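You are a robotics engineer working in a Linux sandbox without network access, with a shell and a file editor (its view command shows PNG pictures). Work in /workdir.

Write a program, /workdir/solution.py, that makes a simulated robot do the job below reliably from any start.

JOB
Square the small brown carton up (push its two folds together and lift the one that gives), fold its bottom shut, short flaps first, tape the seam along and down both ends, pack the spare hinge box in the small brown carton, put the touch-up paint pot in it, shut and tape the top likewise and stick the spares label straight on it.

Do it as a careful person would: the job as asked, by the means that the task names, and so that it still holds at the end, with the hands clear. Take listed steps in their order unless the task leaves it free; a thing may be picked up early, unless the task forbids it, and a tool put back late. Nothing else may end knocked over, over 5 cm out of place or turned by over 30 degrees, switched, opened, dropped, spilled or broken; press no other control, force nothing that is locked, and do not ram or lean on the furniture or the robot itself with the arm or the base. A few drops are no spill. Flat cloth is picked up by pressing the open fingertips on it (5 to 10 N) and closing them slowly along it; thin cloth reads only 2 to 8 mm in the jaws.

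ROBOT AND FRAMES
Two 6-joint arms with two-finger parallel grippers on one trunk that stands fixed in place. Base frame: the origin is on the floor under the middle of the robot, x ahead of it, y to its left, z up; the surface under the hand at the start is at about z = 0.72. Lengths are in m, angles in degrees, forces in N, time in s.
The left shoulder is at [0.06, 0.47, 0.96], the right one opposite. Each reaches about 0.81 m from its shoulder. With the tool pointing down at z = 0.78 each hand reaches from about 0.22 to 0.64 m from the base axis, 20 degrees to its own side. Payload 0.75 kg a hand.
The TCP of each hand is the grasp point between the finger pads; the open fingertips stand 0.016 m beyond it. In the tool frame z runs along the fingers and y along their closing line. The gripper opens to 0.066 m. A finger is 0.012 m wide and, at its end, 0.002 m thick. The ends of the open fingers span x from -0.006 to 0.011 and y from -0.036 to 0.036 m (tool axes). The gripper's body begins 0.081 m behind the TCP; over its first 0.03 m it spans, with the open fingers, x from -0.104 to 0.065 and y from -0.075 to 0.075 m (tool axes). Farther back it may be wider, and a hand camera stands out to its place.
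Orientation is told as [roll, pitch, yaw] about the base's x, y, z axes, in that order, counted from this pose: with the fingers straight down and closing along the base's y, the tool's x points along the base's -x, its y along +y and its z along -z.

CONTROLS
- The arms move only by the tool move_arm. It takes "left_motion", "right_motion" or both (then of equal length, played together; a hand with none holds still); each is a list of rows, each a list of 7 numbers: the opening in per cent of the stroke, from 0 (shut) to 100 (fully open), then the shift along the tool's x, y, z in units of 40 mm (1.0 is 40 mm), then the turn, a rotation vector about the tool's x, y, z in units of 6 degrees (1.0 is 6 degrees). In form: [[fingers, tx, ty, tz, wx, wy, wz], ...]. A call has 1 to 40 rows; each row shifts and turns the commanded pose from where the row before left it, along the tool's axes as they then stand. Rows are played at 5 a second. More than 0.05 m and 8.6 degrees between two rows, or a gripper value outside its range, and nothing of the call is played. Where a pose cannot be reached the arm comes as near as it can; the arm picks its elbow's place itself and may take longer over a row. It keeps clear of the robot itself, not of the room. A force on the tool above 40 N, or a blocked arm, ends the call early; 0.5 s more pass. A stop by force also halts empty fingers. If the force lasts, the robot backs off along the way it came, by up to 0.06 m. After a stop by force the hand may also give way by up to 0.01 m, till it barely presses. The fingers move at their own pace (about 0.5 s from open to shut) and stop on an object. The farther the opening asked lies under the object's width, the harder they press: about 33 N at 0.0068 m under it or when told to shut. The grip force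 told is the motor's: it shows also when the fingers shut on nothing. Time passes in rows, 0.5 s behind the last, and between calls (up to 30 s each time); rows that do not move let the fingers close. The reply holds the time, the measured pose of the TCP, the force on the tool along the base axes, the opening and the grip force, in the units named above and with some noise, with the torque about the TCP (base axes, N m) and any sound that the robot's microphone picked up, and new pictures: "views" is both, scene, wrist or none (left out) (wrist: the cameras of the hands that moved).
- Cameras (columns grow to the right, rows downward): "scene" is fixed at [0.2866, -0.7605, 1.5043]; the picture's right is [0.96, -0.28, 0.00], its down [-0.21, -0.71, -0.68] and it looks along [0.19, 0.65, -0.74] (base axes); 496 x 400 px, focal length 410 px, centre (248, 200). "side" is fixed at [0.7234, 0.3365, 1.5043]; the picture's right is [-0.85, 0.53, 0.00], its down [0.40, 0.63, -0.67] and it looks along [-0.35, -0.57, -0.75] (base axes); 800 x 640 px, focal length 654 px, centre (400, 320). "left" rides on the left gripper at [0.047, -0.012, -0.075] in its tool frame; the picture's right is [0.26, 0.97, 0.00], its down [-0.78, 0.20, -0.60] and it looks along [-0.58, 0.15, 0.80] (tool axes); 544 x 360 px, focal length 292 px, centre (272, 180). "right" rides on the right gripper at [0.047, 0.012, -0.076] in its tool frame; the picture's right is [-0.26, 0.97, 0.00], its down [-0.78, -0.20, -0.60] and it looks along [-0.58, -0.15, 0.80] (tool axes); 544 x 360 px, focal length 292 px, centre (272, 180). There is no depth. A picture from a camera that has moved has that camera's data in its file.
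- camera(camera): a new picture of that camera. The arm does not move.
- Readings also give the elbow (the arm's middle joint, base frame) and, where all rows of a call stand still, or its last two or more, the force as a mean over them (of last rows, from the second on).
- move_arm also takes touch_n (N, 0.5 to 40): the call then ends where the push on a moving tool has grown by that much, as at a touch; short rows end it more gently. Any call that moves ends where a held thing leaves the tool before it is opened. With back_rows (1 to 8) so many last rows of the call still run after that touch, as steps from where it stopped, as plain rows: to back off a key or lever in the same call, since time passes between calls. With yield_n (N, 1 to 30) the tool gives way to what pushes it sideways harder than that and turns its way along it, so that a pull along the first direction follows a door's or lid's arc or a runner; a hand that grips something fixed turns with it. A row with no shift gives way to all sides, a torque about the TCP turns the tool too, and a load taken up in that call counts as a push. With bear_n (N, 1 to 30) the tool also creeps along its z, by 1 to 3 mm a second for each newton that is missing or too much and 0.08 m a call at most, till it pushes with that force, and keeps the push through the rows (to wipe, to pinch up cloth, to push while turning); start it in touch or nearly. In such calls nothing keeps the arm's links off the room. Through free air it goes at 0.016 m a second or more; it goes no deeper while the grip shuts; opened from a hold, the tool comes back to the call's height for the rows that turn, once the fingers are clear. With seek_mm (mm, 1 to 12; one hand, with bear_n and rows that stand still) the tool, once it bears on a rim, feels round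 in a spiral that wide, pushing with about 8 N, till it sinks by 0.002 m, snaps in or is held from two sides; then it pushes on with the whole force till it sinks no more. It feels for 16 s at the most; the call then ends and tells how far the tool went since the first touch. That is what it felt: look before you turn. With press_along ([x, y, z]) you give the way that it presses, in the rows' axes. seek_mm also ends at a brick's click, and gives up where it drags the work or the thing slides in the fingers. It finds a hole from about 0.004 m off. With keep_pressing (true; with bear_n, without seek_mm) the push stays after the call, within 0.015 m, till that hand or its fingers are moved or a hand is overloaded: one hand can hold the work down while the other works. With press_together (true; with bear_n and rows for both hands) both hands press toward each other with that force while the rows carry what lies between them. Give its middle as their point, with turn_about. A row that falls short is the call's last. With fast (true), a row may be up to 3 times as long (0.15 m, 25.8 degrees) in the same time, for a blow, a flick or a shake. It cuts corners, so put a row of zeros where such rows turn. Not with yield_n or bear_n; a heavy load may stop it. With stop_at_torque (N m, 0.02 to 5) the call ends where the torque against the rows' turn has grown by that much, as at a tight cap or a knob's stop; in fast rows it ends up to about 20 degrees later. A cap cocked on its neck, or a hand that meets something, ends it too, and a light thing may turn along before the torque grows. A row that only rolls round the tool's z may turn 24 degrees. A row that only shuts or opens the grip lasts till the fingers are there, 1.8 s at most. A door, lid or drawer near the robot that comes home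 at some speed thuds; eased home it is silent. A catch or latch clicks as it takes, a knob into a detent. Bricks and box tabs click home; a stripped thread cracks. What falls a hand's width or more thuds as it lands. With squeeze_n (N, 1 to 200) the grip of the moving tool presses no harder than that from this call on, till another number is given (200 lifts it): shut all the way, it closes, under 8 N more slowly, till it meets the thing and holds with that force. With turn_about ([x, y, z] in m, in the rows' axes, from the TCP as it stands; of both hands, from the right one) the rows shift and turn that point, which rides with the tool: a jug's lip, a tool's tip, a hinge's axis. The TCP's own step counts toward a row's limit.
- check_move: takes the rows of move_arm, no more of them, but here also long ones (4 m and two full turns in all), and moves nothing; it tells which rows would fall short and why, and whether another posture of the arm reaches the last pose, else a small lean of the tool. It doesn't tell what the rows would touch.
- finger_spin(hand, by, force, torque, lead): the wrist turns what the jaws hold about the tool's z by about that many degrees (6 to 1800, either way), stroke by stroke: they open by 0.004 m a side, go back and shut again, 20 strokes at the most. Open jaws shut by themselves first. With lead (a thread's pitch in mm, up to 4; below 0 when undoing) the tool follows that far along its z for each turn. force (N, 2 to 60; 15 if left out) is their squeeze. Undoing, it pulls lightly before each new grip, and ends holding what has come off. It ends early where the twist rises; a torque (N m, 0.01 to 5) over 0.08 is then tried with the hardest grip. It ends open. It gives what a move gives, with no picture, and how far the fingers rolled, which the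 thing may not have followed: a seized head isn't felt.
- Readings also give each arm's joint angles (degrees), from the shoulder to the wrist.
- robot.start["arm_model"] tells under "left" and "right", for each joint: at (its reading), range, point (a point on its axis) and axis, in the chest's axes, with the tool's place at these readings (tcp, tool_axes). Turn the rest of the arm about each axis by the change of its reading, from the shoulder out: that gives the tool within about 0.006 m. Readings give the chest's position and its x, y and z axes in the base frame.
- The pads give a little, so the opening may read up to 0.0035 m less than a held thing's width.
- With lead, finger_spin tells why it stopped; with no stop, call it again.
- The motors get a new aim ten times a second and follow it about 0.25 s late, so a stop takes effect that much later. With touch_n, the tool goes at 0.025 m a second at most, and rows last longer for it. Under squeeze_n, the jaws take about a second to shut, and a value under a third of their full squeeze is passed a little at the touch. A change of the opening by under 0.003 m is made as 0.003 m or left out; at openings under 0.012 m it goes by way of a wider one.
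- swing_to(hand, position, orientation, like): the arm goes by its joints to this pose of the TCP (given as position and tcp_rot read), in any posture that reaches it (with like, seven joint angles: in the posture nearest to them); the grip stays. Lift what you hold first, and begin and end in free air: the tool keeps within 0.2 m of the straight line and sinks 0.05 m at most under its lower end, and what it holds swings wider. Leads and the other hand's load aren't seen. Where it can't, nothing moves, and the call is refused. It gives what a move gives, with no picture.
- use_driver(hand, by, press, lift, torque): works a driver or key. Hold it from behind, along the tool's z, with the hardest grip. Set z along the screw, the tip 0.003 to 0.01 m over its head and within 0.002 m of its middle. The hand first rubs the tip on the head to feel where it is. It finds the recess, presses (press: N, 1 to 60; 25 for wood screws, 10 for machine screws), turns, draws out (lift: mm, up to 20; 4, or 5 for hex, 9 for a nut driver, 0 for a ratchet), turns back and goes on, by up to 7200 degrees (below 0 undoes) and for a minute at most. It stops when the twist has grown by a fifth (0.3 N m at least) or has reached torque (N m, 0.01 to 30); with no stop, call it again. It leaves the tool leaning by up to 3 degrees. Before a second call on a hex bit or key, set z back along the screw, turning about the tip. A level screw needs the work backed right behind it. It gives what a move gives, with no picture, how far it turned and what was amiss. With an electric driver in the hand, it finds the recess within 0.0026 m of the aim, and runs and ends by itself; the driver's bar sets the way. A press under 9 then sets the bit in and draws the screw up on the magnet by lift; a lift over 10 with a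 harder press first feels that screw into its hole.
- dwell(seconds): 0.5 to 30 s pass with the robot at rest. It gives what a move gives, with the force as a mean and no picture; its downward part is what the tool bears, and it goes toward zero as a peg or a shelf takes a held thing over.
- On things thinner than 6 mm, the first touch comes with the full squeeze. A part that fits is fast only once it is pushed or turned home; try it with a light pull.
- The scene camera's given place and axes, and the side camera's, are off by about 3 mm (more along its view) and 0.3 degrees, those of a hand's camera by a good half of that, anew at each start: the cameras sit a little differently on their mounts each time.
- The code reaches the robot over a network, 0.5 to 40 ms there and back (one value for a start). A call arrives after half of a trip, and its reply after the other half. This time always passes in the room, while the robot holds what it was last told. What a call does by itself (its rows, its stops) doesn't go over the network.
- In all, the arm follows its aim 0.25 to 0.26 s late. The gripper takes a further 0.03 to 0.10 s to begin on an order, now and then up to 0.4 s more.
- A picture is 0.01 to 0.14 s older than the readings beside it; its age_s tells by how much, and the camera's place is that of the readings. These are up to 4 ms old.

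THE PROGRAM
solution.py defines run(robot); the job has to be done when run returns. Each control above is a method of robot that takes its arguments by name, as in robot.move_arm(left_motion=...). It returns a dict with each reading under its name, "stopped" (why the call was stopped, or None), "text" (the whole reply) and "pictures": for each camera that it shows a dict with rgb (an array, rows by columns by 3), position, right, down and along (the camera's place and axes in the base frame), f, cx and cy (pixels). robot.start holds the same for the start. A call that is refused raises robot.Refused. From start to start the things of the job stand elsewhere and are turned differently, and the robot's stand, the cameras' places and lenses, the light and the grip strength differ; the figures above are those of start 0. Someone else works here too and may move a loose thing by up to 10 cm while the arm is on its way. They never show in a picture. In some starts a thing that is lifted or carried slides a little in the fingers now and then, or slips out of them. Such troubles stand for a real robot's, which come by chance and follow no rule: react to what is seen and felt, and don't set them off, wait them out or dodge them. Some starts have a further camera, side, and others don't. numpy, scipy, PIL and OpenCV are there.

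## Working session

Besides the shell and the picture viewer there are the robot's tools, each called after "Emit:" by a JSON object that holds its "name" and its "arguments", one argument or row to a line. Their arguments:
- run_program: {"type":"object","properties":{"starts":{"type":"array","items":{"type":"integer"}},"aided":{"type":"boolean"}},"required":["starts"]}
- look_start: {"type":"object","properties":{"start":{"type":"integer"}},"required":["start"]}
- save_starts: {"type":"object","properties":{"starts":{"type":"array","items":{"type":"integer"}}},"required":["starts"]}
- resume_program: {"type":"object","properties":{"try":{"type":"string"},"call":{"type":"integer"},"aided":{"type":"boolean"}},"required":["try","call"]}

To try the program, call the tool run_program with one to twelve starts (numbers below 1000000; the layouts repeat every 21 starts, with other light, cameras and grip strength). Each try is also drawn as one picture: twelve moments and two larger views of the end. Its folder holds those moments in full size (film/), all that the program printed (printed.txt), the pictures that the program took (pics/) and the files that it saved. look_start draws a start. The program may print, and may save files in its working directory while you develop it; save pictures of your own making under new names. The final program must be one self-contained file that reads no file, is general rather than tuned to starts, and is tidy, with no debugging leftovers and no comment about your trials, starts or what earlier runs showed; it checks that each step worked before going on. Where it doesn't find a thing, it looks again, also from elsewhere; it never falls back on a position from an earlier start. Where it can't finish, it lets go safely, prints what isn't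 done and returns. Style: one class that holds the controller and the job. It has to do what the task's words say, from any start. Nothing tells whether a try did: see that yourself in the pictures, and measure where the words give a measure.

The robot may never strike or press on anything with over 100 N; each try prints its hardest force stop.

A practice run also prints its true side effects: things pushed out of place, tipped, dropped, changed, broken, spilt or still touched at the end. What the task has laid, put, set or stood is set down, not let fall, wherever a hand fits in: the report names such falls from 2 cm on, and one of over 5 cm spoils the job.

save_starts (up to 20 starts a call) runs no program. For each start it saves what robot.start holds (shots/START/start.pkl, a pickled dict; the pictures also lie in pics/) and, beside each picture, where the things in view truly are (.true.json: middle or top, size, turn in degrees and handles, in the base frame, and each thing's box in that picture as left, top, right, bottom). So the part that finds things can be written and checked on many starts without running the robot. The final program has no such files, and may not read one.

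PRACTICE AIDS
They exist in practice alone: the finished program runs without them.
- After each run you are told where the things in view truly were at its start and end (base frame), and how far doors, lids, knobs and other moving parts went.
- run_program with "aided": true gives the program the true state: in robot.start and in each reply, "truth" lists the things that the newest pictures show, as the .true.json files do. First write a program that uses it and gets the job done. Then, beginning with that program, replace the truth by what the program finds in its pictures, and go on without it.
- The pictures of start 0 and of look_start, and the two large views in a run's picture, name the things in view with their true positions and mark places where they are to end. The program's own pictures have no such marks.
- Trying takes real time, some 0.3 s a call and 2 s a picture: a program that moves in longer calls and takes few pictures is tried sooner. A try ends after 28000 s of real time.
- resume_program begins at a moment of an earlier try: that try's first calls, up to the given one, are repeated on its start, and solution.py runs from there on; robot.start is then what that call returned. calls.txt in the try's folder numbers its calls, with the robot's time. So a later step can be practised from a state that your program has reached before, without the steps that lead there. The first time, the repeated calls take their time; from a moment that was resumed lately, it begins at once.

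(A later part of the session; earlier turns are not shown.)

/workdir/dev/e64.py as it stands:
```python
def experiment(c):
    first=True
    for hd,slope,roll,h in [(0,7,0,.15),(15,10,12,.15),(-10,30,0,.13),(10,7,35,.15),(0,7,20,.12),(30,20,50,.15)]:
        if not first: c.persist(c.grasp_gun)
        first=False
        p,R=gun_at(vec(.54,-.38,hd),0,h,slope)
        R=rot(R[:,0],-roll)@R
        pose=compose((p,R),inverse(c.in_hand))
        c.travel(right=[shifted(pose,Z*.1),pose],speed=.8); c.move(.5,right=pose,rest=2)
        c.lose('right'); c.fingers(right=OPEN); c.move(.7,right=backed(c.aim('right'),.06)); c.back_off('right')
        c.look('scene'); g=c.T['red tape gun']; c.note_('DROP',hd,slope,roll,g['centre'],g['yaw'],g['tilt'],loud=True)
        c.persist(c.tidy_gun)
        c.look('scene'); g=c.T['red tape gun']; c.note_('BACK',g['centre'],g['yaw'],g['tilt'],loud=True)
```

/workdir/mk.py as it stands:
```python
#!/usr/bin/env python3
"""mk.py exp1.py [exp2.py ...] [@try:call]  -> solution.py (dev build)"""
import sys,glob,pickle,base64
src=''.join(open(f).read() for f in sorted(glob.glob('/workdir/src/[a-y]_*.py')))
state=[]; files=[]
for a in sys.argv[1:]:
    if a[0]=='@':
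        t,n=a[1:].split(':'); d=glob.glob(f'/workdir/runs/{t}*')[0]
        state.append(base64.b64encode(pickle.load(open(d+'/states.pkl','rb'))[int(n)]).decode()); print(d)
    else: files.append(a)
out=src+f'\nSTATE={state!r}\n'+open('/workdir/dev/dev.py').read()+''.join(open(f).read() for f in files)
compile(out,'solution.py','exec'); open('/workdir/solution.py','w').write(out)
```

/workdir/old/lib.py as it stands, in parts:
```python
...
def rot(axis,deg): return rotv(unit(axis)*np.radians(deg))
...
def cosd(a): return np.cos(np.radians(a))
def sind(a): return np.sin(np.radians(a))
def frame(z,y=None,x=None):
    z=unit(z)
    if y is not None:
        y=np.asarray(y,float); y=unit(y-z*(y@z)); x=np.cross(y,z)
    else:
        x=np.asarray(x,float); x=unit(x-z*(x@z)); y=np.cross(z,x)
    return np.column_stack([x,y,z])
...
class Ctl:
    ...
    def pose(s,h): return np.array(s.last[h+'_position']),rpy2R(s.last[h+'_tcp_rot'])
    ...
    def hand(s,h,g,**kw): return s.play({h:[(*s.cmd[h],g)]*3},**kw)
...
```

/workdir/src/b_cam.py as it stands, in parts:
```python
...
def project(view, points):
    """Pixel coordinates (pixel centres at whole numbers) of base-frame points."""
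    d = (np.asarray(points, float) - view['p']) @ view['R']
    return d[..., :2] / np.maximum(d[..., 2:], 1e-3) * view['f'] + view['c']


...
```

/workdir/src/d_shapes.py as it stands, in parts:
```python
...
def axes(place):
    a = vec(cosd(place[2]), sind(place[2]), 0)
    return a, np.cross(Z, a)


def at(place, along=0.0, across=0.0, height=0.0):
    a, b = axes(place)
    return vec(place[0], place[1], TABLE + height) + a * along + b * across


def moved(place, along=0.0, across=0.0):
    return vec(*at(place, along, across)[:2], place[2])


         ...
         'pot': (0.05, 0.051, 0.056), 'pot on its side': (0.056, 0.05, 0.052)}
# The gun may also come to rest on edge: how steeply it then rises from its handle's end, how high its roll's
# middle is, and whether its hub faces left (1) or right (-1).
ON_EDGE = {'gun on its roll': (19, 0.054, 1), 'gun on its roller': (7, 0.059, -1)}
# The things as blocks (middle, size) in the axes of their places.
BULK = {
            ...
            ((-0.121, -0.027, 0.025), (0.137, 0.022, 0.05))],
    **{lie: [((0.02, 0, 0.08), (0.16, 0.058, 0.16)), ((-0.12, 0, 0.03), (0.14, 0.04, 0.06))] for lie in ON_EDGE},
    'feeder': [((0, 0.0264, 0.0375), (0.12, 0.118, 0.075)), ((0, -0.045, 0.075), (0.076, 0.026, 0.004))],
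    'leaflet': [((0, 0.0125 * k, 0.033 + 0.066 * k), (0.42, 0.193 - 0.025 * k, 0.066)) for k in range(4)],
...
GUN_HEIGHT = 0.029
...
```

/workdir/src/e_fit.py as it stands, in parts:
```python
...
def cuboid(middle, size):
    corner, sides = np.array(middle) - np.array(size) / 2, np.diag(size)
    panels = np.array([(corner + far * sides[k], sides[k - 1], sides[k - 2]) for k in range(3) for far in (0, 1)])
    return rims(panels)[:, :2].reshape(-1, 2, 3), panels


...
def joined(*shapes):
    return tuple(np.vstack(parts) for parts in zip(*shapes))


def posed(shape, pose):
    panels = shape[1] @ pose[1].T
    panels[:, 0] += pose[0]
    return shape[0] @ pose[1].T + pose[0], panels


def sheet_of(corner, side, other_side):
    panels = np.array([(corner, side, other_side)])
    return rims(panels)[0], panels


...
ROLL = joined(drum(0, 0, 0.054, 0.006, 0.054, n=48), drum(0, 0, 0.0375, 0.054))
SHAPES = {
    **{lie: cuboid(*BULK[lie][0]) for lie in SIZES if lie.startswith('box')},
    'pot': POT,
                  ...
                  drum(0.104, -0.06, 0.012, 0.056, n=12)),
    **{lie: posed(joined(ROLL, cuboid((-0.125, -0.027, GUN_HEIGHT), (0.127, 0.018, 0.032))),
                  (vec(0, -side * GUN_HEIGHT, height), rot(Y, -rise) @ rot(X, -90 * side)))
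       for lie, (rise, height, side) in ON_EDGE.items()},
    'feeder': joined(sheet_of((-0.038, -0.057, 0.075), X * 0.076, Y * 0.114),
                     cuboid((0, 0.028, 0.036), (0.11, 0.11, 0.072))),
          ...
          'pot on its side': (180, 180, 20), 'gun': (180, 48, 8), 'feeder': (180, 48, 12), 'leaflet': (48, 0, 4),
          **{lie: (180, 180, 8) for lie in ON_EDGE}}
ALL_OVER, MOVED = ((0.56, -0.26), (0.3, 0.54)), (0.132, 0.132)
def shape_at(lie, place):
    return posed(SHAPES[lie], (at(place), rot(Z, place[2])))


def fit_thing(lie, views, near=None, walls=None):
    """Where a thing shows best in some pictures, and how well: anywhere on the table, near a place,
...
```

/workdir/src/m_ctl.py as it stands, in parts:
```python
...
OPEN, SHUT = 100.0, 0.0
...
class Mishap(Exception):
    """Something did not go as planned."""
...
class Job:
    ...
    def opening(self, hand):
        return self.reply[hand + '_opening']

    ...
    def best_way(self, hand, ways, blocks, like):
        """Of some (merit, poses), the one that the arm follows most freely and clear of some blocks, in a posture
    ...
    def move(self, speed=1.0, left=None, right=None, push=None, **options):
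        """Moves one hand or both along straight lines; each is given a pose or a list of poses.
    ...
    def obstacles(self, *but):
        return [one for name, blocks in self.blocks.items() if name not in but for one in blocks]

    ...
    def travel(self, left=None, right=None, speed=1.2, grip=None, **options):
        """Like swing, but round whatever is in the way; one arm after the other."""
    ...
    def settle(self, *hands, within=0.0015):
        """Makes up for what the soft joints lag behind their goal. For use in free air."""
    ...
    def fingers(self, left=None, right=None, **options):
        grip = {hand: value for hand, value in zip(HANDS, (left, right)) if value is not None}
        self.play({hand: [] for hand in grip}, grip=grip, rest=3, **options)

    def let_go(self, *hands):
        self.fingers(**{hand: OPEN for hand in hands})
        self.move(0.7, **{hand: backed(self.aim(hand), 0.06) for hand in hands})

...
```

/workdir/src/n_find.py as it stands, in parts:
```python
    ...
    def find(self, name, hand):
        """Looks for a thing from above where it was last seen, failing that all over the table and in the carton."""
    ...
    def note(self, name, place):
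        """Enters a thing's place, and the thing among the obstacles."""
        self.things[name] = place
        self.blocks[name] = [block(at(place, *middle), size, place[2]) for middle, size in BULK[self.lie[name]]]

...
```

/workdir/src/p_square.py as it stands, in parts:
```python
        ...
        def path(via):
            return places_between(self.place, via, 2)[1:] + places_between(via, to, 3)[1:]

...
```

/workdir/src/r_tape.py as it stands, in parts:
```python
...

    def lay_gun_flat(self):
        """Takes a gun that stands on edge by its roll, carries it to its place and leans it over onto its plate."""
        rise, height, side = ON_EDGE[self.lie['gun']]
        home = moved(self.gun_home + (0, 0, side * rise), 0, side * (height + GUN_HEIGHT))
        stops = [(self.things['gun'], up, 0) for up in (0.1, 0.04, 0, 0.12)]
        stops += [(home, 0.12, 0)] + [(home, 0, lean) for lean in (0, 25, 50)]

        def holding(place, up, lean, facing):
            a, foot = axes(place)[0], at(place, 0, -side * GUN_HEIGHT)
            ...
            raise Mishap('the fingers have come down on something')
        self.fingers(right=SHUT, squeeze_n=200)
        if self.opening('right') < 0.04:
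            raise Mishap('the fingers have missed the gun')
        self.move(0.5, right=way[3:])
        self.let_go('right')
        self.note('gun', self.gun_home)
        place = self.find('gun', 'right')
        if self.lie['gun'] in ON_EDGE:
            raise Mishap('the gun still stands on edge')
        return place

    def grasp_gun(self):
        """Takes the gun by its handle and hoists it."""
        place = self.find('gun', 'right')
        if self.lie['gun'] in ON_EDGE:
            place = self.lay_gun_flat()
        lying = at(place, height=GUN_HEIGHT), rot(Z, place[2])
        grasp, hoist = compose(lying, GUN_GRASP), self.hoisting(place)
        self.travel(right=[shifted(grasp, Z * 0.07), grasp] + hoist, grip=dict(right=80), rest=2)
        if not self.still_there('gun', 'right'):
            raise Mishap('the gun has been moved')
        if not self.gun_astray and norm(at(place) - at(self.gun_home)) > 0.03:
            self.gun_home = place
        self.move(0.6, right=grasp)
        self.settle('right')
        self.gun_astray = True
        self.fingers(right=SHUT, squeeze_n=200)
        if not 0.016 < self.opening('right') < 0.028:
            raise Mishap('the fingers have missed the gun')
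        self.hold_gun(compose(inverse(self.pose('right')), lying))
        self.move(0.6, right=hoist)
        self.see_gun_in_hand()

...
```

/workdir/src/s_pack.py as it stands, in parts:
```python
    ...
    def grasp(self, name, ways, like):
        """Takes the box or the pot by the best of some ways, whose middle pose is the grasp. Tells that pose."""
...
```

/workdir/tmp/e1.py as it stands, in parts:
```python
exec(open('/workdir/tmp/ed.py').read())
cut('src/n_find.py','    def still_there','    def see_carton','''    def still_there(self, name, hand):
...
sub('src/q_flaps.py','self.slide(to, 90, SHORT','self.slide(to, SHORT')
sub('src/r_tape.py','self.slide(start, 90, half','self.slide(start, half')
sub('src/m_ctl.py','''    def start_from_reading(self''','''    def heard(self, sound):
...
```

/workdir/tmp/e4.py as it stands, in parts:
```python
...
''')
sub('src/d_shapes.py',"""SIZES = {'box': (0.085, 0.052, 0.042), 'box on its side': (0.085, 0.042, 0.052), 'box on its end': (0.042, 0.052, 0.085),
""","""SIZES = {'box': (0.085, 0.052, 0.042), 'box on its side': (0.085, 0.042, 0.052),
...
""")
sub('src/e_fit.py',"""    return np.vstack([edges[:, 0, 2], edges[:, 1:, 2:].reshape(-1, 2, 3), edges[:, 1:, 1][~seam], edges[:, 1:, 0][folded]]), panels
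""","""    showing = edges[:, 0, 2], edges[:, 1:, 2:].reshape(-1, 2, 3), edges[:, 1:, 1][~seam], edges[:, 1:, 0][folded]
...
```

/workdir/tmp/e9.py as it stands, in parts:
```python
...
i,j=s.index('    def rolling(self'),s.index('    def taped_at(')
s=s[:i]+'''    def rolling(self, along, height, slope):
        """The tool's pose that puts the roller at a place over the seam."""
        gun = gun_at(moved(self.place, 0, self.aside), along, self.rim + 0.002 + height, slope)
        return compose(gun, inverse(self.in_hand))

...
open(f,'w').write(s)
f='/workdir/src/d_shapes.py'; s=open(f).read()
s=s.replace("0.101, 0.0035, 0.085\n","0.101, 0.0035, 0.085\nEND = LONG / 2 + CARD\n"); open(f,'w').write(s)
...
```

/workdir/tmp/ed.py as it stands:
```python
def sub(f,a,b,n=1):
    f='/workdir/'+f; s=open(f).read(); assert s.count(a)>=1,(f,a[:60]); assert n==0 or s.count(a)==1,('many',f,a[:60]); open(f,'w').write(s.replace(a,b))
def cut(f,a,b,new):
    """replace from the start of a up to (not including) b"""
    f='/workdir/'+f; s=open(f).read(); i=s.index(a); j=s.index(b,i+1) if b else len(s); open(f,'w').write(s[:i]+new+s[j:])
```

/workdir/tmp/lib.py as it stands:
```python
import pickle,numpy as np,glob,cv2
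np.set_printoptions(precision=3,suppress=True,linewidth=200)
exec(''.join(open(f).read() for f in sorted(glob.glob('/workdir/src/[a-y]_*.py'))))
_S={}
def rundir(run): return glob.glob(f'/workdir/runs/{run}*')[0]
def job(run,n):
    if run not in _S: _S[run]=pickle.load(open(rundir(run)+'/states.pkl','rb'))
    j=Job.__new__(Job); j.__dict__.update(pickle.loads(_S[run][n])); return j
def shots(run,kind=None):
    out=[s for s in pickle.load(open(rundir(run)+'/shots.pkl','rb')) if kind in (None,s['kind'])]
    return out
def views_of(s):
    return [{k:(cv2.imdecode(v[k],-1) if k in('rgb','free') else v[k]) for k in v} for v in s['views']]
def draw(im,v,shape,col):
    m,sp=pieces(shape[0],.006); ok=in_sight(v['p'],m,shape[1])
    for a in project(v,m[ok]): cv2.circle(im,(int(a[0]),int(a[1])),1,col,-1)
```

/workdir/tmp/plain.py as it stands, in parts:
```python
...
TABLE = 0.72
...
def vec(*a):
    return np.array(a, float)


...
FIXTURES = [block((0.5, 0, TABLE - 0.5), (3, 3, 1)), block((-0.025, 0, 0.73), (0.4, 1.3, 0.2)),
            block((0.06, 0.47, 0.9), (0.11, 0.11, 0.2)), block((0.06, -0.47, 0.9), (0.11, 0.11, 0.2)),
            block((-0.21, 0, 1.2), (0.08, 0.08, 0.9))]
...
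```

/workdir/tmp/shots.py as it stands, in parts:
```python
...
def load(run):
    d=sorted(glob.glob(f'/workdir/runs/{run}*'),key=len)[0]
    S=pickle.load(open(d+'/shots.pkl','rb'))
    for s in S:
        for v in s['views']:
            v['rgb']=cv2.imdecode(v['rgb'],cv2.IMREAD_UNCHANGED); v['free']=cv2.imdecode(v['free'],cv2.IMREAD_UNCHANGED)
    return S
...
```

View /workdir/runs/105_start70038/film.png

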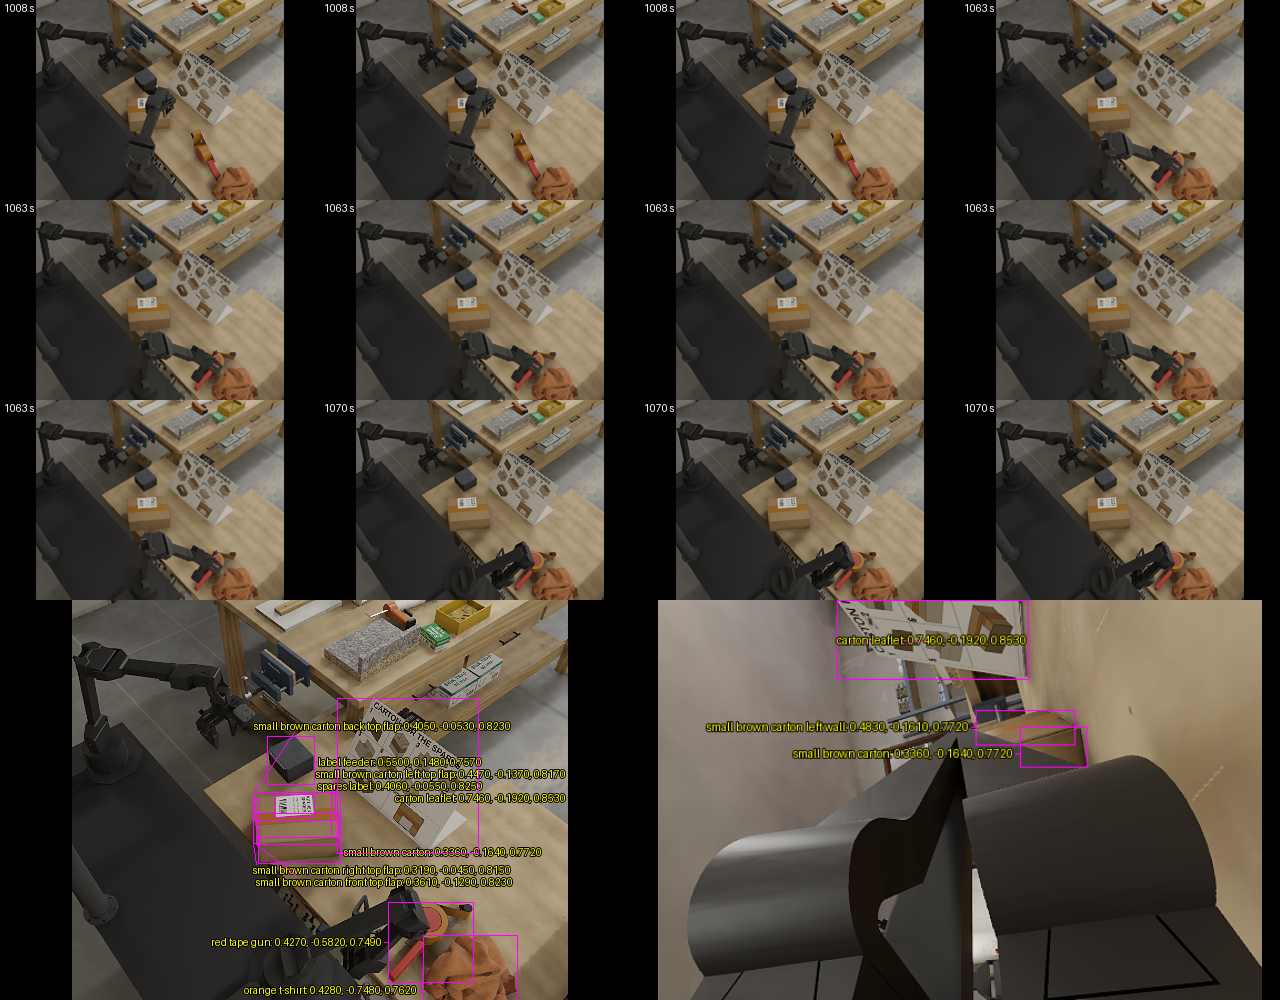

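```bash
cd /workdir && tail -22 runs/104_start70038/calls.txt | tr '\n' ';'; echo; tail -8 runs/105_start70038/calls.txt | tr '\n' ';'; python3 - <<'E'
exec(open('/workdir/tmp/lib.py').read())
for n in (576,578,582): j=job('104_start70038',n); print(n,j.time,j.held,j.T['red tape gun']['centre'])
E
```

```text
567 1045.1 s camera;568 1045.1 s camera;569 1047.3 s move_arm;570 1047.3 s camera;571 1055.8 s move_arm;572 1055.8 s camera;573 1057.3 s move_arm;574 1058.2 s move_arm;575 1059.2 s move_arm;576 1060.5 s move_arm;577 1060.5 s camera;578 1063.9 s move_arm;579 1063.9 s camera;580 1063.9 s camera;581 1063.9 s camera;582 1064.0 s camera;583 1065.1 s move_arm;584 1068.9 s move_arm;585 1070.7 s move_arm;586 1072.0 s move_arm;587 1073.4 s move_arm;588 1078.5 s move_arm;
577 1060.5 s camera;578 1063.3 s move_arm;579 1063.3 s camera;580 1063.3 s camera;581 1063.4 s camera;582 1063.4 s camera;583 1068.2 s move_arm;584 1070.2 s move_arm;576 1060.5 {'left': None, 'right': None} [0.437, -0.548, 0.749]
578 1063.9 {'left': None, 'right': 'gun'} [0.441, -0.55, 0.938]
582 1063.9 {'left': None, 'right': 'gun'} [0.441, -0.55, 0.938]
```

```bash
cd /workdir && sed -i 's/    first=True/    first=False/' dev/e64.py; ./mk.py dev/e64.py @104_start70038:570
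```

```text
/workdir/runs/104_start70038
```

Emit:
{"name": "resume_program", "arguments": {
  "try": "104_start70038",
  "call": 570,
  "aided": true
}}

```text
start 70038: the program ran to its end; ended at 1395 s after 180 calls; force stops 0; side effects: none; picture: runs/106_start70038/film.png
truly, at the start (base frame, m): small brown carton middle [0.468, -0.068, 0.722], turned -88.0 degrees; spare hinge box middle [0.443, -0.416, 0.741], turned -30.0 degrees; small brown carton inside top [0.423, -0.069, 0.808], turned -88.0 degrees; touch-up paint pot middle [0.592, -0.429, 0.748], turned -98.0 degrees; spares label middle [0.524, 0.15, 0.795], turned -95.0 degrees; small brown carton left bottom flap middle [0.377, -0.035, 0.729], turned to 0.0 degrees (shut 90.0, open 0.0); small brown carton front bottom flap middle [0.374, -0.071, 0.722], turned to 0.0 degrees (shut 90.0, open 0.0); small brown carton left wall middle [0.467, -0.032, 0.729], turned to 2.0 degrees (shut 90.0, open 0.0); label feeder middle [0.55, 0.148, 0.757], turned -95.0 degrees; red tape gun middle [0.434, -0.54, 0.749], turned 1.0 degrees; small brown carton left top flap middle [0.557, -0.03, 0.729], turned to 0.0 degrees (shut 90.0, open 0.0); small brown carton back wall middle [0.473, -0.237, 0.732], turned to 178.0 degrees (shut 90.0, open 0.0); small brown carton back bottom flap middle [0.379, -0.24, 0.732], turned to 0.0 degrees (shut 90.0, open 0.0); small brown carton front top flap middle [0.562, -0.065, 0.722], turned to 0.0 degrees (shut 90.0, open 0.0); small brown carton right top flap middle [0.564, -0.27, 0.725], turned to -0.0 degrees (shut 90.0, open 0.0); small brown carton back top flap middle [0.567, -0.234, 0.732], turned to 0.0 degrees (shut 90.0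, open 0.0)
truly, at the end (base frame, m): small brown carton middle [0.358, -0.155, 0.772], turned 155.0 degrees; spares label middle [0.409, -0.036, 0.825], turned -116.0 degrees; orange t-shirt middle [0.428, -0.748, 0.762], its own corners (two of the hem, then the upper outer ends) [[0.332, -0.756, 0.722], [0.438, -0.729, 0.722], [0.348, -0.878, 0.732], [0.356, -0.689, 0.721]], the middle of its top edge [0.537, -0.78, 0.725], 12% lying open; small brown carton right top flap middle [0.322, -0.04, 0.815], turned to 95.8 degrees (shut 90.0, open 0.0); small brown carton back top flap middle [0.409, -0.034, 0.823], turned to 90.4 degrees (shut 90.0, open 0.0); small brown carton right wall middle [0.283, -0.022, 0.772], turned to 87.8 degrees (shut 90.0, open 0.0); small brown carton back wall middle [0.427, 0.005, 0.772], turned to 92.2 degrees (shut 90.0, open 0.0); small brown carton front top flap middle [0.377, -0.116, 0.823], turned to 90.2 degrees (shut 90.0, open 0.0); small brown carton left top flap middle [0.463, -0.11, 0.817], turned to 92.7 degrees (shut 90.0, open 0.0); label feeder middle [0.55, 0.148, 0.757], turned -95.0 degrees; small brown carton left wall middle [0.503, -0.127, 0.772], turned to 87.8 degrees (shut 90.0, open 0.0)
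truly, parts that move: small brown carton left bottom flap turns from 90 (shut) to 0 (open) degrees: 0 at the start, 0 to 0 on the way, 0 at the end; small brown carton front bottom flap turns from 90 (shut) to 0 (open) degrees: 0 at the start, 0 to 0 on the way, 0 at the end; small brown carton left wall turns from 90 (shut) to 0 (open) degrees: 2 at the start, 2 to 87.8 on the way, 87.8 at the end; small brown carton left top flap turns from 90 (shut) to 0 (open) degrees: 0 at the start, 0 to 93 on the way, 92.7 at the end; small brown carton back wall turns from 90 (shut) to 0 (open) degrees: 178 at the start, 92.2 to 178 on the way, 92.2 at the end; small brown carton back bottom flap turns from 90 (shut) to 0 (open) degrees: 0 at the start, 0 to 0 on the way, 0 at the end; small brown carton front top flap turns from 90 (shut) to 0 (open) degrees: 0 at the start, 0 to 90.2 on the way, 90.2 at the end; small brown carton right top flap turns from 90 (shut) to 0 (open) degrees: -0 at the start, -0 to 95.8 on the way, 95.8 at the end
#593 TEXT back_off:2323 right hand out of reach, approached as far as the arm can: row 3 (row 3: the arm would meet the robot's body; short by 0.01 m and 0.0 degree
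#596 DROP 0 7 0 [0.281, -0.5, 1.028] -67.0 130
#597 TEXT find:1310 heard: thud
#602 thing grasp_gun:1874 find:1311 gun 3 13 12 12 err[126 -42 -99] t176
#615 thing grasp_gun:1874 find:1311 gun 11 5 7 11 err[126 -42 -99] t176
#615 RECOVER ['tidy_gun:1939', 'grasp_gun:1874', 'find:1313'] C[358 -155 772] 155 t90 w88
Mishap: the gun is not to be seen.
#629 thing grasp_gun:1874 find:1311 gun 3 15 12 11 err[126 -42 -99] t176
#642 thing grasp_gun:1874 find:1311 gun 11 3 8 11 err[126 -42 -99] t176
#642 RECOVER ['tidy_gun:1939', 'grasp_gun:1874', 'find:1313'] C[358 -155 772] 155 t90 w88
Mishap: the gun is not to be seen.
#656 thing grasp_gun:1874 find:1311 gun 3 14 13 11 err[126 -42 -99] t176
#669 thing grasp_gun:1874 find:1311 gun 11 5 8 11 err[126 -42 -99] t176
#669 RECOVER ['tidy_gun:1939', 'grasp_gun:1874', 'find:1313'] C[358 -155 772] 155 t90 w88
Mishap: the gun is not to be seen.
#683 thing grasp_gun:1874 find:1311 gun 3 11 13 11 err[126 -42 -99] t176
#696 thing grasp_gun:1874 find:1311 gun 11 3 8 12 err[126 -42 -99] t176
#696 RECOVER ['tidy_gun:1939', 'grasp_gun:1874', 'find:1313'] C[358 -155 772] 155 t90 w88
Mishap: the gun is not to be seen.
#710 thing grasp_gun:1874 find:1311 gun 3 12 12 12 err[126 -42 -99] t176
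#723 thing grasp_gun:1874 find:1311 gun 11 4 7 11 err[126 -42 -99] t176
#723 RECOVER ['tidy_gun:1939', 'grasp_gun:1874', 'find:1313'] C[358 -155 772] 155 t90 w88
Mishap: the gun is not to be seen.
#737 thing grasp_gun:1874 find:1311 gun 3 14 13 12 err[126 -42 -99] t176
#750 thing grasp_gun:1874 find:1311 gun 11 5 6 11 err[126 -42 -99] t176
#750 RECOVER ['tidy_gun:1939', 'grasp_gun:1874', 'find:1313'] C[358 -155 772] 155 t90 w88
Mishap: the gun is not to be seen.
ERROR ['experiment:2561', 'persist:2449', 'persist:2346'] Mishap('one step has failed too often')
```

```bash
cd /workdir && grep -l "gun has slipped" runs/*/printed.txt | wc -l; python3 - <<'E'
import glob,re,os
for f in sorted(glob.glob('/workdir/runs/*/trace.txt')):
    r=os.path.basename(os.path.dirname(f))
    if int(r[:3])<75: continue
    L=open(f).read().split('\n')
    for i,l in enumerate(L):
        if 'STOP' in l and 'left the tool' in l and ('gun' in l or 'put_back' in l or 'tape_' in l):
            nxt=next((x for x in L[i:] if ' thing ' in x and ' gun' in x.split('find')[-1]),'')
            print(r,l[:40],'|',nxt[-42:])
E
```

```text
14
075_start0 #303 STOP put_back:1716 stopped in row 3 | #313 thing recover:1996 gun q6 None MOVED
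076_start0 #197 STOP grasp_gun:1718 stopped in row  | #206 thing find:1198 gun q36 err[3 0 0] 
077_start0 #465 STOP put_back:1757 stopped in row 7 | #474 thing recover:2051 gun q7 None MOVED
079_start12 #239 STOP put_back:1771 stopped in row 7 | ing recover:2090 gun q25 err[5 6 -1] MOVED
084_start17 #196 STOP grasp_gun:1788 stopped in row  | gun:1773 find:1266 gun 3 36 err[5 2 -1] t0
089_start472 #188 STOP grasp_gun:1824 stopped in row  | un:1809 find:1284 gun 3 30 err[-3 -1 0] t0
091_start670 #239 STOP put_back:1861 stopped in row 1 | n:1809 find:1284 gun 3 39 err[-2 -1 -1] t0
094_start1018 #193 STOP grasp_gun:1826 stopped in row  | n:1811 find:1286 gun 3 32 err[-2 -2 -1] t0
094_start1018 #489 STOP put_back:1863 stopped in row 5 | un:1874 find:1286 gun 3 30 err[-4 -1 1] t2
094_start1020 #487 STOP put_back:1864 stopped in row 5 | _gun:1874 find:1286 gun 3 43 err[5 3 0] t0
097_start3003 #236 STOP grasp_gun:1839 stopped in row  | gun:1824 find:1293 gun 3 40 err[2 1 -1] t0
103_start70037 #470 STOP grasp_gun:1848 stopped in row  | _gun:1833 find:1301 gun 3 42 err[0 0 0] t0
103_start70038 #469 STOP put_back:1885 stopped in row 3 | :1833 find:1301 gun 3 4 err[46 93 -77] t90
```

View /workdir/runs/106_start70038/film.png

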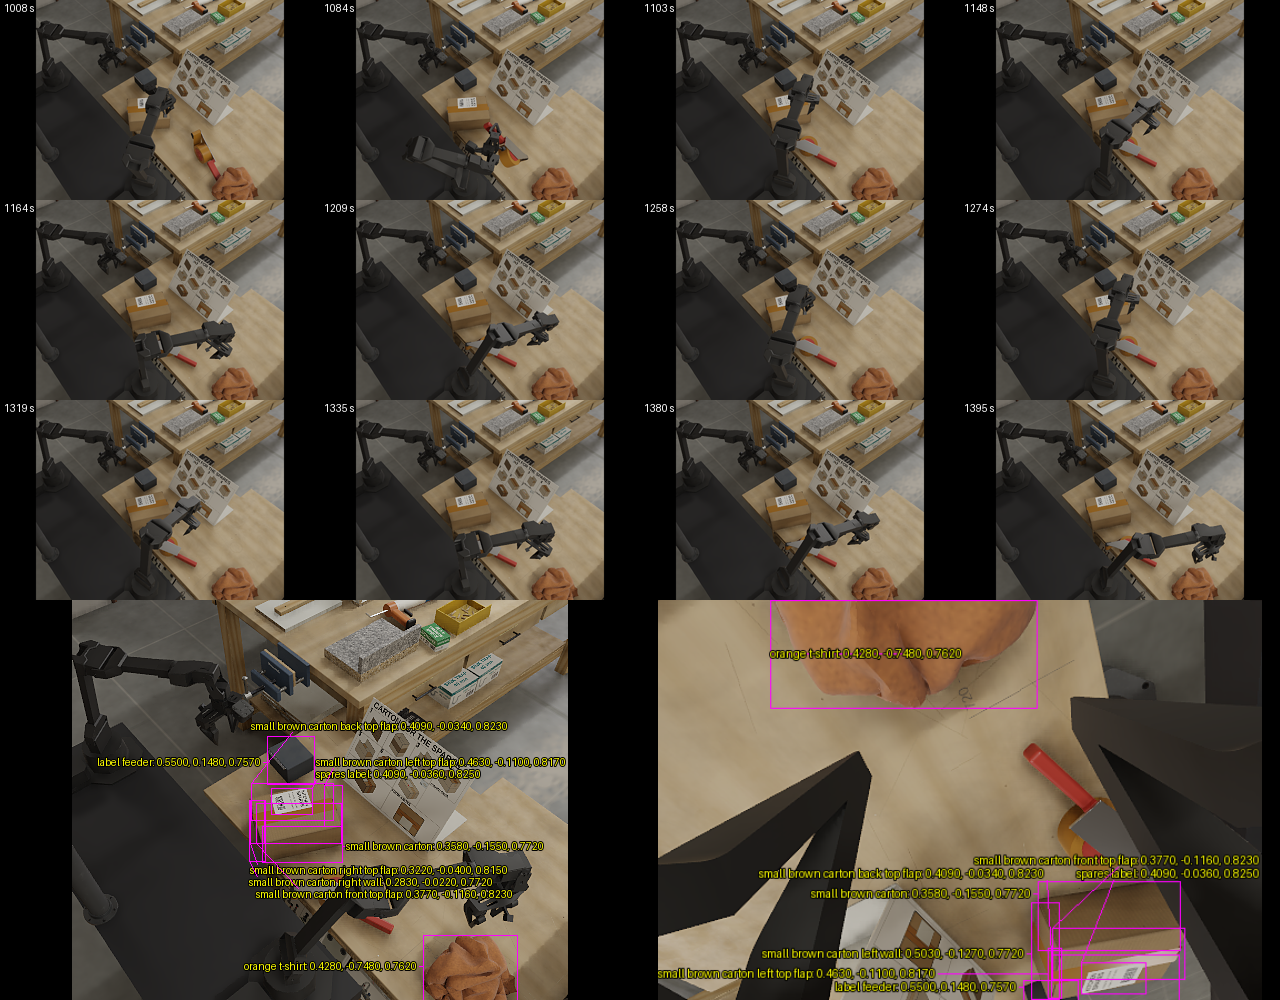

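```bash
cd /workdir && python3 - <<'E'
exec(open('/workdir/tmp/lib.py').read())
for r,n in (('075_start0',303),('077_start0',465),('079_start12',239),('091_start670',239),('094_start1018',489),('094_start1020',487),('103_start70038',469)):
    try:
        S=pickle.load(open(rundir(r)+'/states.pkl','rb'))
        out=[]
        for k in (n-2,n-1,n,n+12,n+25):
            d=pickle.loads(S[min(k,max(S))]); g=d['T']['red tape gun']; out.append(f"{np.round(g['centre'],2)} y{g['yaw']:.0f} t{g['tilt']}")
        print(r,*out,sep=' | ')
    except Exception as e: print(r,e)
E
for r in 075_start0 077_start0; do grep -n "" runs/$r/trace.txt | grep -A0 "put_back" | cut -c1-100 | head -4; done; sed -n '455,460p' runs/103_start70038/trace.txt | cut -c1-220
```

```text
075_start0 | [ 0.38 -0.21  1.47] y81 t124 | [ 0.43 -0.32  1.53] y55 t120 | [ 0.39 -0.64  0.75] y19 t176 | [ 0.39 -0.64  0.75] y19 t176 | [ 0.39 -0.64  0.75] y19 t176
077_start0 | [0.21 0.03 1.05] y-34 t89 | [ 0.49 -0.49  0.95] y32 t51 | [ 0.38 -0.56  0.77] y16 t90 | [ 0.38 -0.56  0.77] y16 t90 | [ 0.38 -0.56  0.77] y16 t90
079_start12 | [ 0.46 -0.44  1.02] y42 t42 | [ 0.43 -0.59  0.94] y-1 t23 | [ 0.4  -0.6   0.75] y-3 t0 | [ 0.4  -0.6   0.75] y-3 t0 | [ 0.4  -0.6   0.75] y-3 t0
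091_start670 | [0.16 0.01 1.13] y-27 t91 | [ 0.47 -0.44  1.03] y43 t42 | [ 0.39 -0.63  0.75] y-13 t0 | [ 0.39 -0.63  0.75] y-13 t0 | [ 0.39 -0.63  0.75] y-13 t0
094_start1018 | [0.23 0.04 1.04] y-36 t89 | [ 0.47 -0.46  0.99] y46 t39 | [ 0.48 -0.59  0.75] y41 t2 | [ 0.48 -0.59  0.75] y41 t2 | [ 0.48 -0.59  0.75] y41 t2
094_start1020 | [ 0.46 -0.46  0.97] y39 t38 | [ 0.43 -0.59  0.94] y-1 t22 | [ 0.37 -0.63  0.75] y2 t0 | [ 0.37 -0.63  0.75] y2 t0 | [ 0.37 -0.63  0.75] y2 t0
103_start70038 | [0.22 0.04 1.05] y-34 t90 | [0.22 0.04 1.05] y-34 t90 | [ 0.44 -0.54  0.77] y77 t90 | [ 0.44 -0.54  0.77] y77 t90 | [ 0.44 -0.54  0.77] y77 t90
415:#210 put_back:1716 C[305 -154 856] -26 t90 w89  R[1 -1 5][-8 3 -4] [344 -76 -26][54 104 54 100] 
--
417:#211 put_back:1717 C[305 -154 856] -26 t90 w89  R[6 2 4][2 0 1] [344 -76 -26][54 104 54 100] rol
--
242:#235 put_back:1757 C[307 -153 856] -25 t90 w88  R[1 2 5][0 0 0] [347 -76 -25][91 105 90 100] rol
243:#236 put_back:1757 C[307 -153 856] -25 t90 w88  R[2 -1 3][0 0 0] [347 -76 -25][91 105 90 100] ro
244:#237 put_back:1758 C[307 -153 856] -25 t90 w88  R[1 -1 3][2 -2 0] [347 -76 -25][91 105 90 100] r
245:#238 put_back:1760 C[307 -153 856] -25 t90 w88  R[0 0 1][-6 2 12] [347 -76 -25][91 105 90 100]
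#468 tape_near_end:2009 C[338 -161 772] 145 t90 w88 L[0 0 -4][2 -1 -4]  [385 -88 -34][90 96 90 93] roller[-191 9 77] GAM53 m[-181 5 82] F-0.1 Z1.0/-0 B65
#469 STOP put_back:1885 stopped in row 39 (right hand): the held thing left the tool; the commanded pose is now th
#469 TEXT put_back:1885 heard: thud
#469 put_back:1885 C[338 -161 772] 145 t90 w88  R[9 14 21][1 -1 0] [385 -88 -34][90 96 90 93] roller[312 -198 -10] GAM9 m[316 -100 128] F-7.2 Z-6.1/-0 B-9
#469 RECOVER ['shut_and_tape:2045', 'put_back:1885', 'travel:1123', 'take_route:1110', 'play:2395', 'play:998', 'take_stop:827'] C[338 -161 772] 145 t90 w88
#470 stay:1027 C[338 -161 772] 145 t90 w88 L[1 -1 2][0 -2 -5]  [385 -88 -34][90 96 90 93]
```

```bash
cd /workdir && cat > tmp/g1.py <<'E'
exec(open('/workdir/tmp/lib.py').read())
S=shots('106_start70038','gun'); g=S[0]['T']['red tape gun']; print(g,S[0]['state']['things']['gun'])
V=views_of(S[0])
ce=vec(*g['centre']); hd=vec(*g['handles'][0]); print(ce-hd)
# rectified top view at plate height
ims=[]
for yaw in (g['yaw'],):
  a=rot(Z,yaw)@X; b=np.cross(Z,a)
  for v in (V[0],V[2]):
    u,w=np.meshgrid(np.arange(-200,150,.5)/1000,np.arange(100,-100,-.5)/1000)
    o=ce+a*.036-b*.009; o[2]=TABLE+.056
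    P=o+u[...,None]*a+w[...,None]*b
    px=project(v,P.reshape(-1,3)).reshape(*u.shape,2)
    im=cv2.remap(v['rgb'],np.float32(px),None,cv2.INTER_CUBIC)
    for x in range(-200,150,20):
        for y in range(-100,100,20): cv2.circle(im,(2*(x+200),2*(100-y)),3 if x==0==y else 1,(0,255,0),-1)
    ims.append(im)
top=np.hstack(ims); bot=np.hstack([cv2.resize(v['rgb'],(700,463)) for v in (V[0],V[2])])
cv2.imwrite('/workdir/tmp/m.png',np.vstack([top,bot])[...,::-1])
E
python3 tmp/g1.py
```

```text
{'name': 'red tape gun', 'centre': [0.437, -0.551, 0.749], 'size': [0.307, 0.125, 0.058], 'yaw': 13.0, 'tilt': 0, 'foot_top_z': [0.72, 0.778], 'handles': [[0.35, -0.59, 0.749]]} [ 0.472 -0.534 12.333]
[0.087 0.039 0.   ]
```

View /workdir/tmp/m.png

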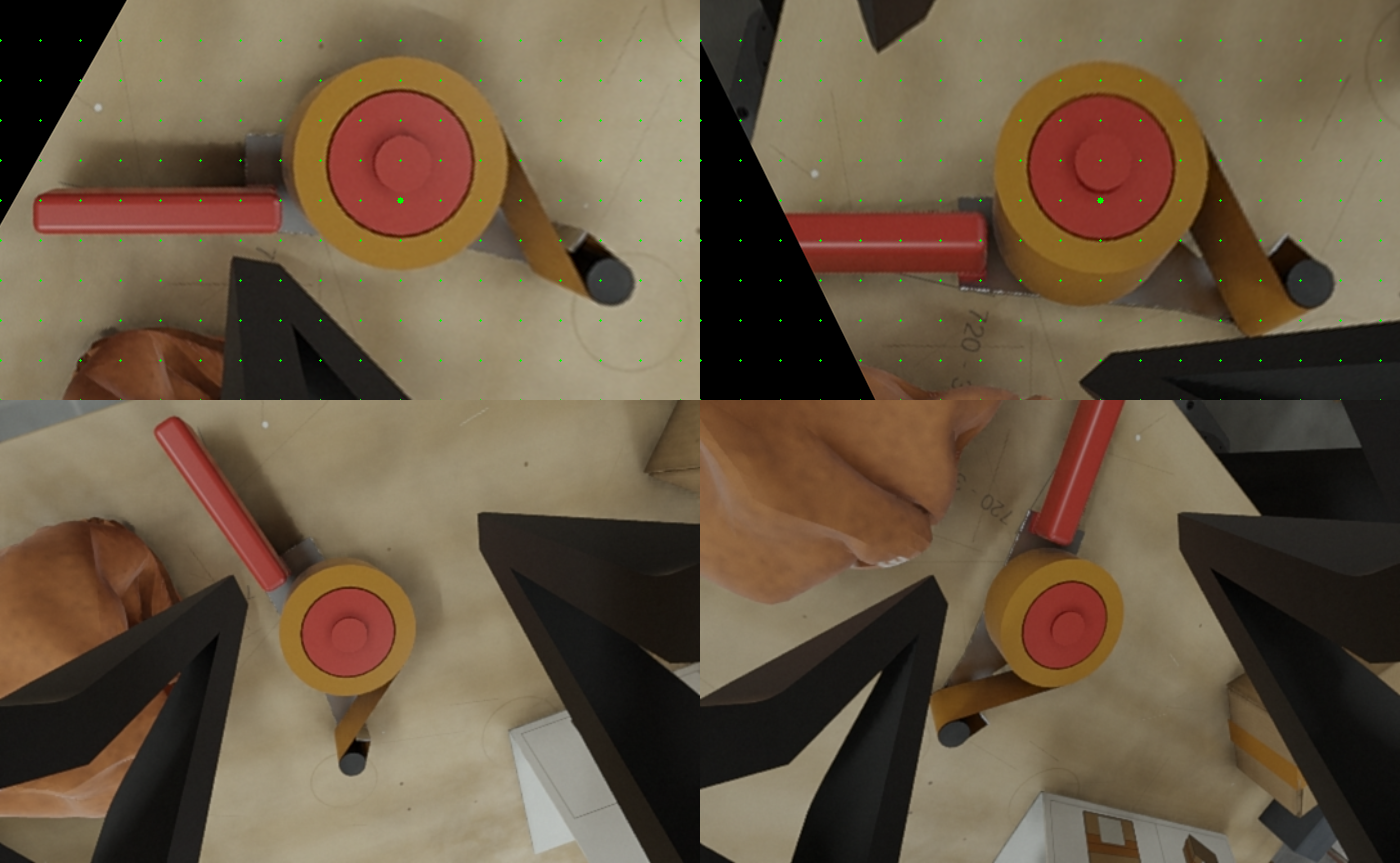

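```bash
cd /workdir && sed -i "s/S=shots('106_start70038','gun');/S=shots('106_start70038','gun')[1:];/" tmp/g1.py && python3 tmp/g1.py
```

```text
{'name': 'red tape gun', 'centre': [0.339, -0.37, 0.747], 'size': [0.307, 0.125, 0.058], 'yaw': 112.0, 'tilt': 176, 'foot_top_z': [0.707, 0.788], 'handles': [[0.358, -0.463, 0.741]]} [ 0.443 -0.382 13.333]
[-0.019  0.093  0.006]
```

View /workdir/tmp/m.png

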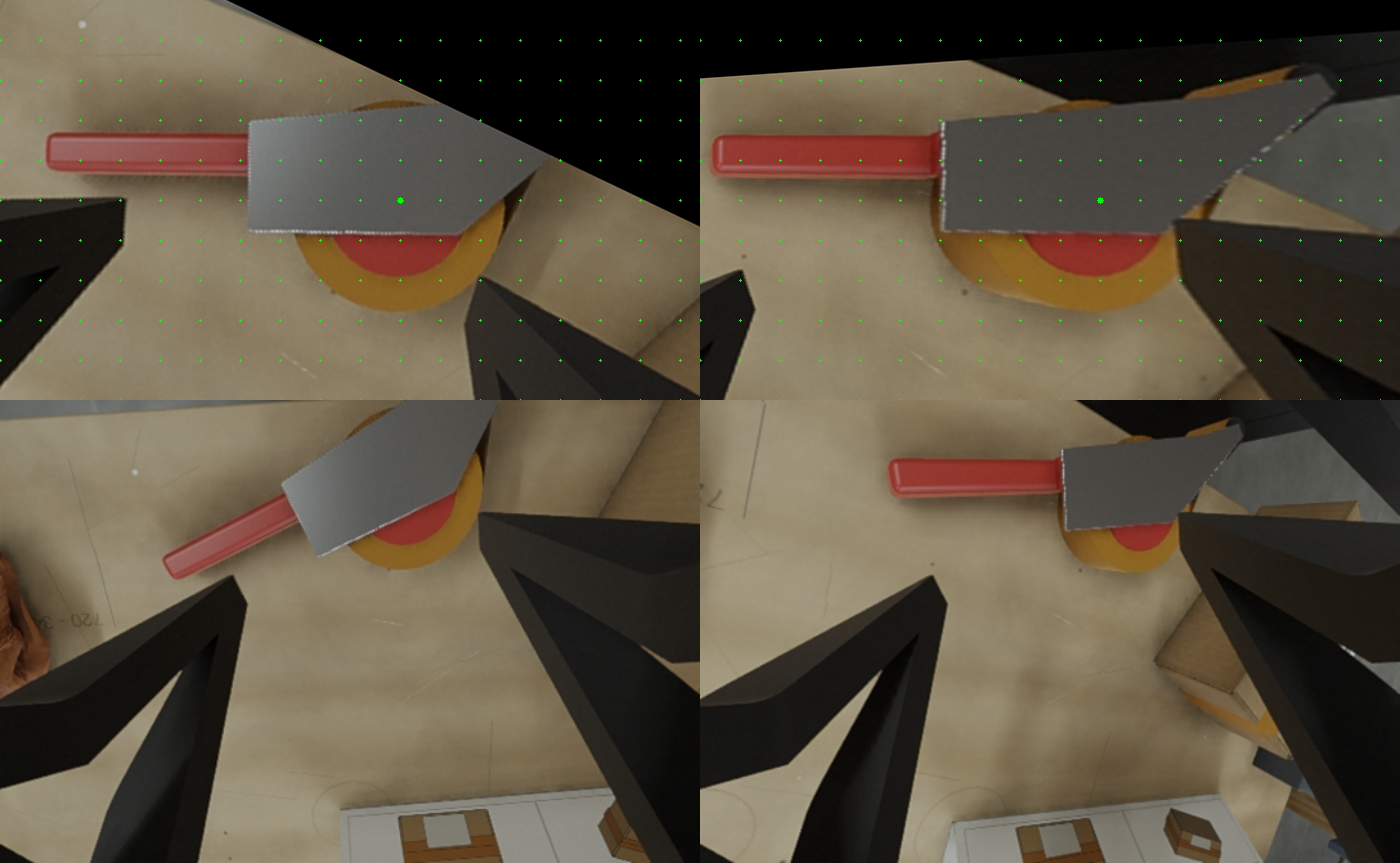

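```bash
cd /workdir && cat > tmp/e.py <<'E'
exec(open('/workdir/tmp/ed.py').read())
cut('src/d_shapes.py',"# The gun may also come","# The things as blocks","""# The ways in which a fallen gun may come to rest: how steeply it then rises from its handle's end,
# how high the middle of its roll is, and how far it has rolled over toward the right.
FALLEN = {'gun on its roll': (19, 0.054, -90), 'gun on its roller': (7, 0.059, 90), 'gun upside down': (4, 0.028, 180)}
""")
sub('src/d_shapes.py',"""    **{lie: [((0.02, 0, 0.08), (0.16, 0.058, 0.16)), ((-0.12, 0, 0.03), (0.14, 0.04, 0.06))] for lie in ON_EDGE},
""","""    **{lie: [((0.03, 0, 1.5 * height), (0.17, 0.11, 3 * height))] for lie, (_, height, _) in FALLEN.items()},
""")
open('/workdir/src/d_shapes.py','a').write('''

def righting(lie, place, home, facing):
    """Poses that lay a fallen gun down at home; the third one is the grasp. facing is 1 or -1, for the hand."""
    rise, height, roll = FALLEN[lie]
    if roll == 180:
        # Taken by its handle's end, it comes to hang from the fingers, and is laid down the other way.
        lifting = (-0.165, 0.12), (-0.165, 0.06), (-0.165, 0.021), (-0.11, 0.18), (0, 0.33)
        laying = [(0.17, 0.33), (0.17, 0.28)] + [(0.117 - 0.28 * cosd(a), 0.28 * sind(a)) for a in range(90, 0, -14)]
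        return [(at(there, along, 0.027 * side, up), frame(-Z, x=axes(there)[0] * side * facing))
                for there, side, stops in ((place, 1, lifting), (home, -1, laying)) for along, up in stops]
    # Taken by its roll, it is set down on edge and leant over onto its plate.
    side, poses = -np.sign(roll), []
    beside = moved(home + (0, 0, side * rise), 0, side * (height + GUN_HEIGHT))
    for there, up, lean in ((place, 0.1, 0), (place, 0.04, 0), (place, 0, 0), (place, 0.12, 0),
                            (beside, 0.12, 0), (beside, 0, 0), (beside, 0, 25), (beside, 0, 50)):
        a, foot = axes(there)[0], at(there, 0, -side * GUN_HEIGHT)
        R = rot(a, side * lean)
        poses.append((foot + R @ (at(there, -0.026, 0, height + 0.035 + up) - foot), R @ frame(-Z, x=a * facing)))
    return poses
''')
cut('src/e_fit.py',"    **{lie: posed(joined(ROLL, cuboid","    'feeder': joined","""    **{lie: posed(posed(WHOLE_GUN, (-Z * GUN_HEIGHT, np.eye(3))), (Z * height, rot(Y, -rise) @ rot(X, roll)))
       for lie, (rise, height, roll) in FALLEN.items()},
""")
sub('src/e_fit.py',"SHAPES = {\n","""PLATE = np.array([(-0.076, 0.016, 0), (0.033, 0.016, 0), (0.114, -0.059, 0), (-0.076, -0.039, 0)])
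WHOLE_GUN = joined(ROLL, cuboid((-0.125, -0.027, GUN_HEIGHT), (0.127, 0.018, 0.032)),
                   (np.stack([PLATE, np.roll(PLATE, 1, 0)], 1), sheet_of(PLATE[0], X * 0.13, -Y * 0.062)[1]))
SHAPES = {
""")
sub('src/e_fit.py',"for lie in ON_EDGE}}","for lie in FALLEN}}")
cut('src/r_tape.py',"    def lay_gun_flat","    def grasp_gun",'''    def right_gun(self):
        """Lays a gun that has fallen on edge or upside down back in its place, and finds it there."""
        ways = [(facing, righting(self.lie['gun'], self.things['gun'], self.gun_home, facing)) for facing in (1, -1)]
        q, way = self.best_way('right', ways, FIXTURES + self.obstacles('gun'), self.goal['right'])
        self.travel(right=q, grip=dict(right=OPEN))
        self.move(0.5, right=way[1])
        self.settle('right')
        self.move(0.3, right=way[2])
        if self.pose('right')[0][2] > way[2][0][2] + 0.009:
            raise Mishap('the fingers have come down on something')
        self.fingers(right=SHUT, squeeze_n=18)
        if self.opening('right') < 0.015:
            raise Mishap('the fingers have missed the gun')
        self.move(0.5, right=way[3:])
        self.let_go('right')
        self.lie['gun'] = 'gun'
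        self.note('gun', self.gun_home)
        place = self.find('gun', 'right')
        if self.lie['gun'] in FALLEN:
            raise Mishap('the gun does not lie on its plate yet')
        return place

''')
sub('src/r_tape.py',"""ON_EDGE:
            place = self.lay_gun_flat()""","""FALLEN:
            place = self.right_gun()""")
E
python3 tmp/e.py; cat > tmp/g2.py <<'E'
exec(open('/workdir/tmp/lib.py').read())
import time
S=[shots('103_start70038','gun')[k] for k in (0,2,4)]+shots('106_start70038','gun')[1:4]
ims=[]
for s in S:
    V=views_of(s); near=s['state']['things']['gun']; V=V if len(V)==3 else V[:3]
    F={lie:fit_thing(lie,V,near) for lie in SHAPES if lie.startswith('gun')}
    print(s['n'],s['T']['red tape gun']['tilt'],*[f'{(x*(1000,1000,1)).round()} {q:.2f}' for x,q in F.values()])
    if s is S[1] or s is S[3]:
        lie=max(F,key=lambda l:F[l][1])
        for v in V[::2]:
            im=v['rgb'].copy(); draw(im,v,shape_at(lie,F[lie][0]),(0,255,0)); ims.append(im)
cv2.imwrite('/workdir/tmp/m.png',np.vstack([np.hstack(ims[i:i+2]) for i in range(0,4,2)])[...,::-1])
E
python3 tmp/g2.py
```

```text
181 0 [ 470. -532.    0.] 0.37 [ 481. -529.    1.] 0.04 [ 472. -554.    1.] 0.07 [ 472. -530.   51.] 0.09
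554 90 [ 625. -314.  -12.] 0.04 [ 445. -500.   76.] 0.27 [ 445. -500. -104.] 0.15 [ 423. -489. -108.] 0.04
581 90 [ 625. -315.  -12.] 0.05 [ 445. -499.   76.] 0.23 [ 444. -501. -104.] 0.13 [ 423. -490. -109.] 0.05
602 176 [ 335. -334.  -36.] 0.13 [ 328. -351.  109.] 0.10 [ 332. -357.  108.] 0.09 [ 334. -333.  112.] 0.22
615 176 [ 335. -334.  -36.] 0.13 [ 328. -351.  109.] 0.10 [ 332. -357.  108.] 0.09 [ 334. -333.  112.] 0.22
629 176 [ 335. -334.  -36.] 0.15 [ 328. -351.  109.] 0.10 [ 331. -363.  117.] 0.10 [ 335. -333.  113.] 0.22
```

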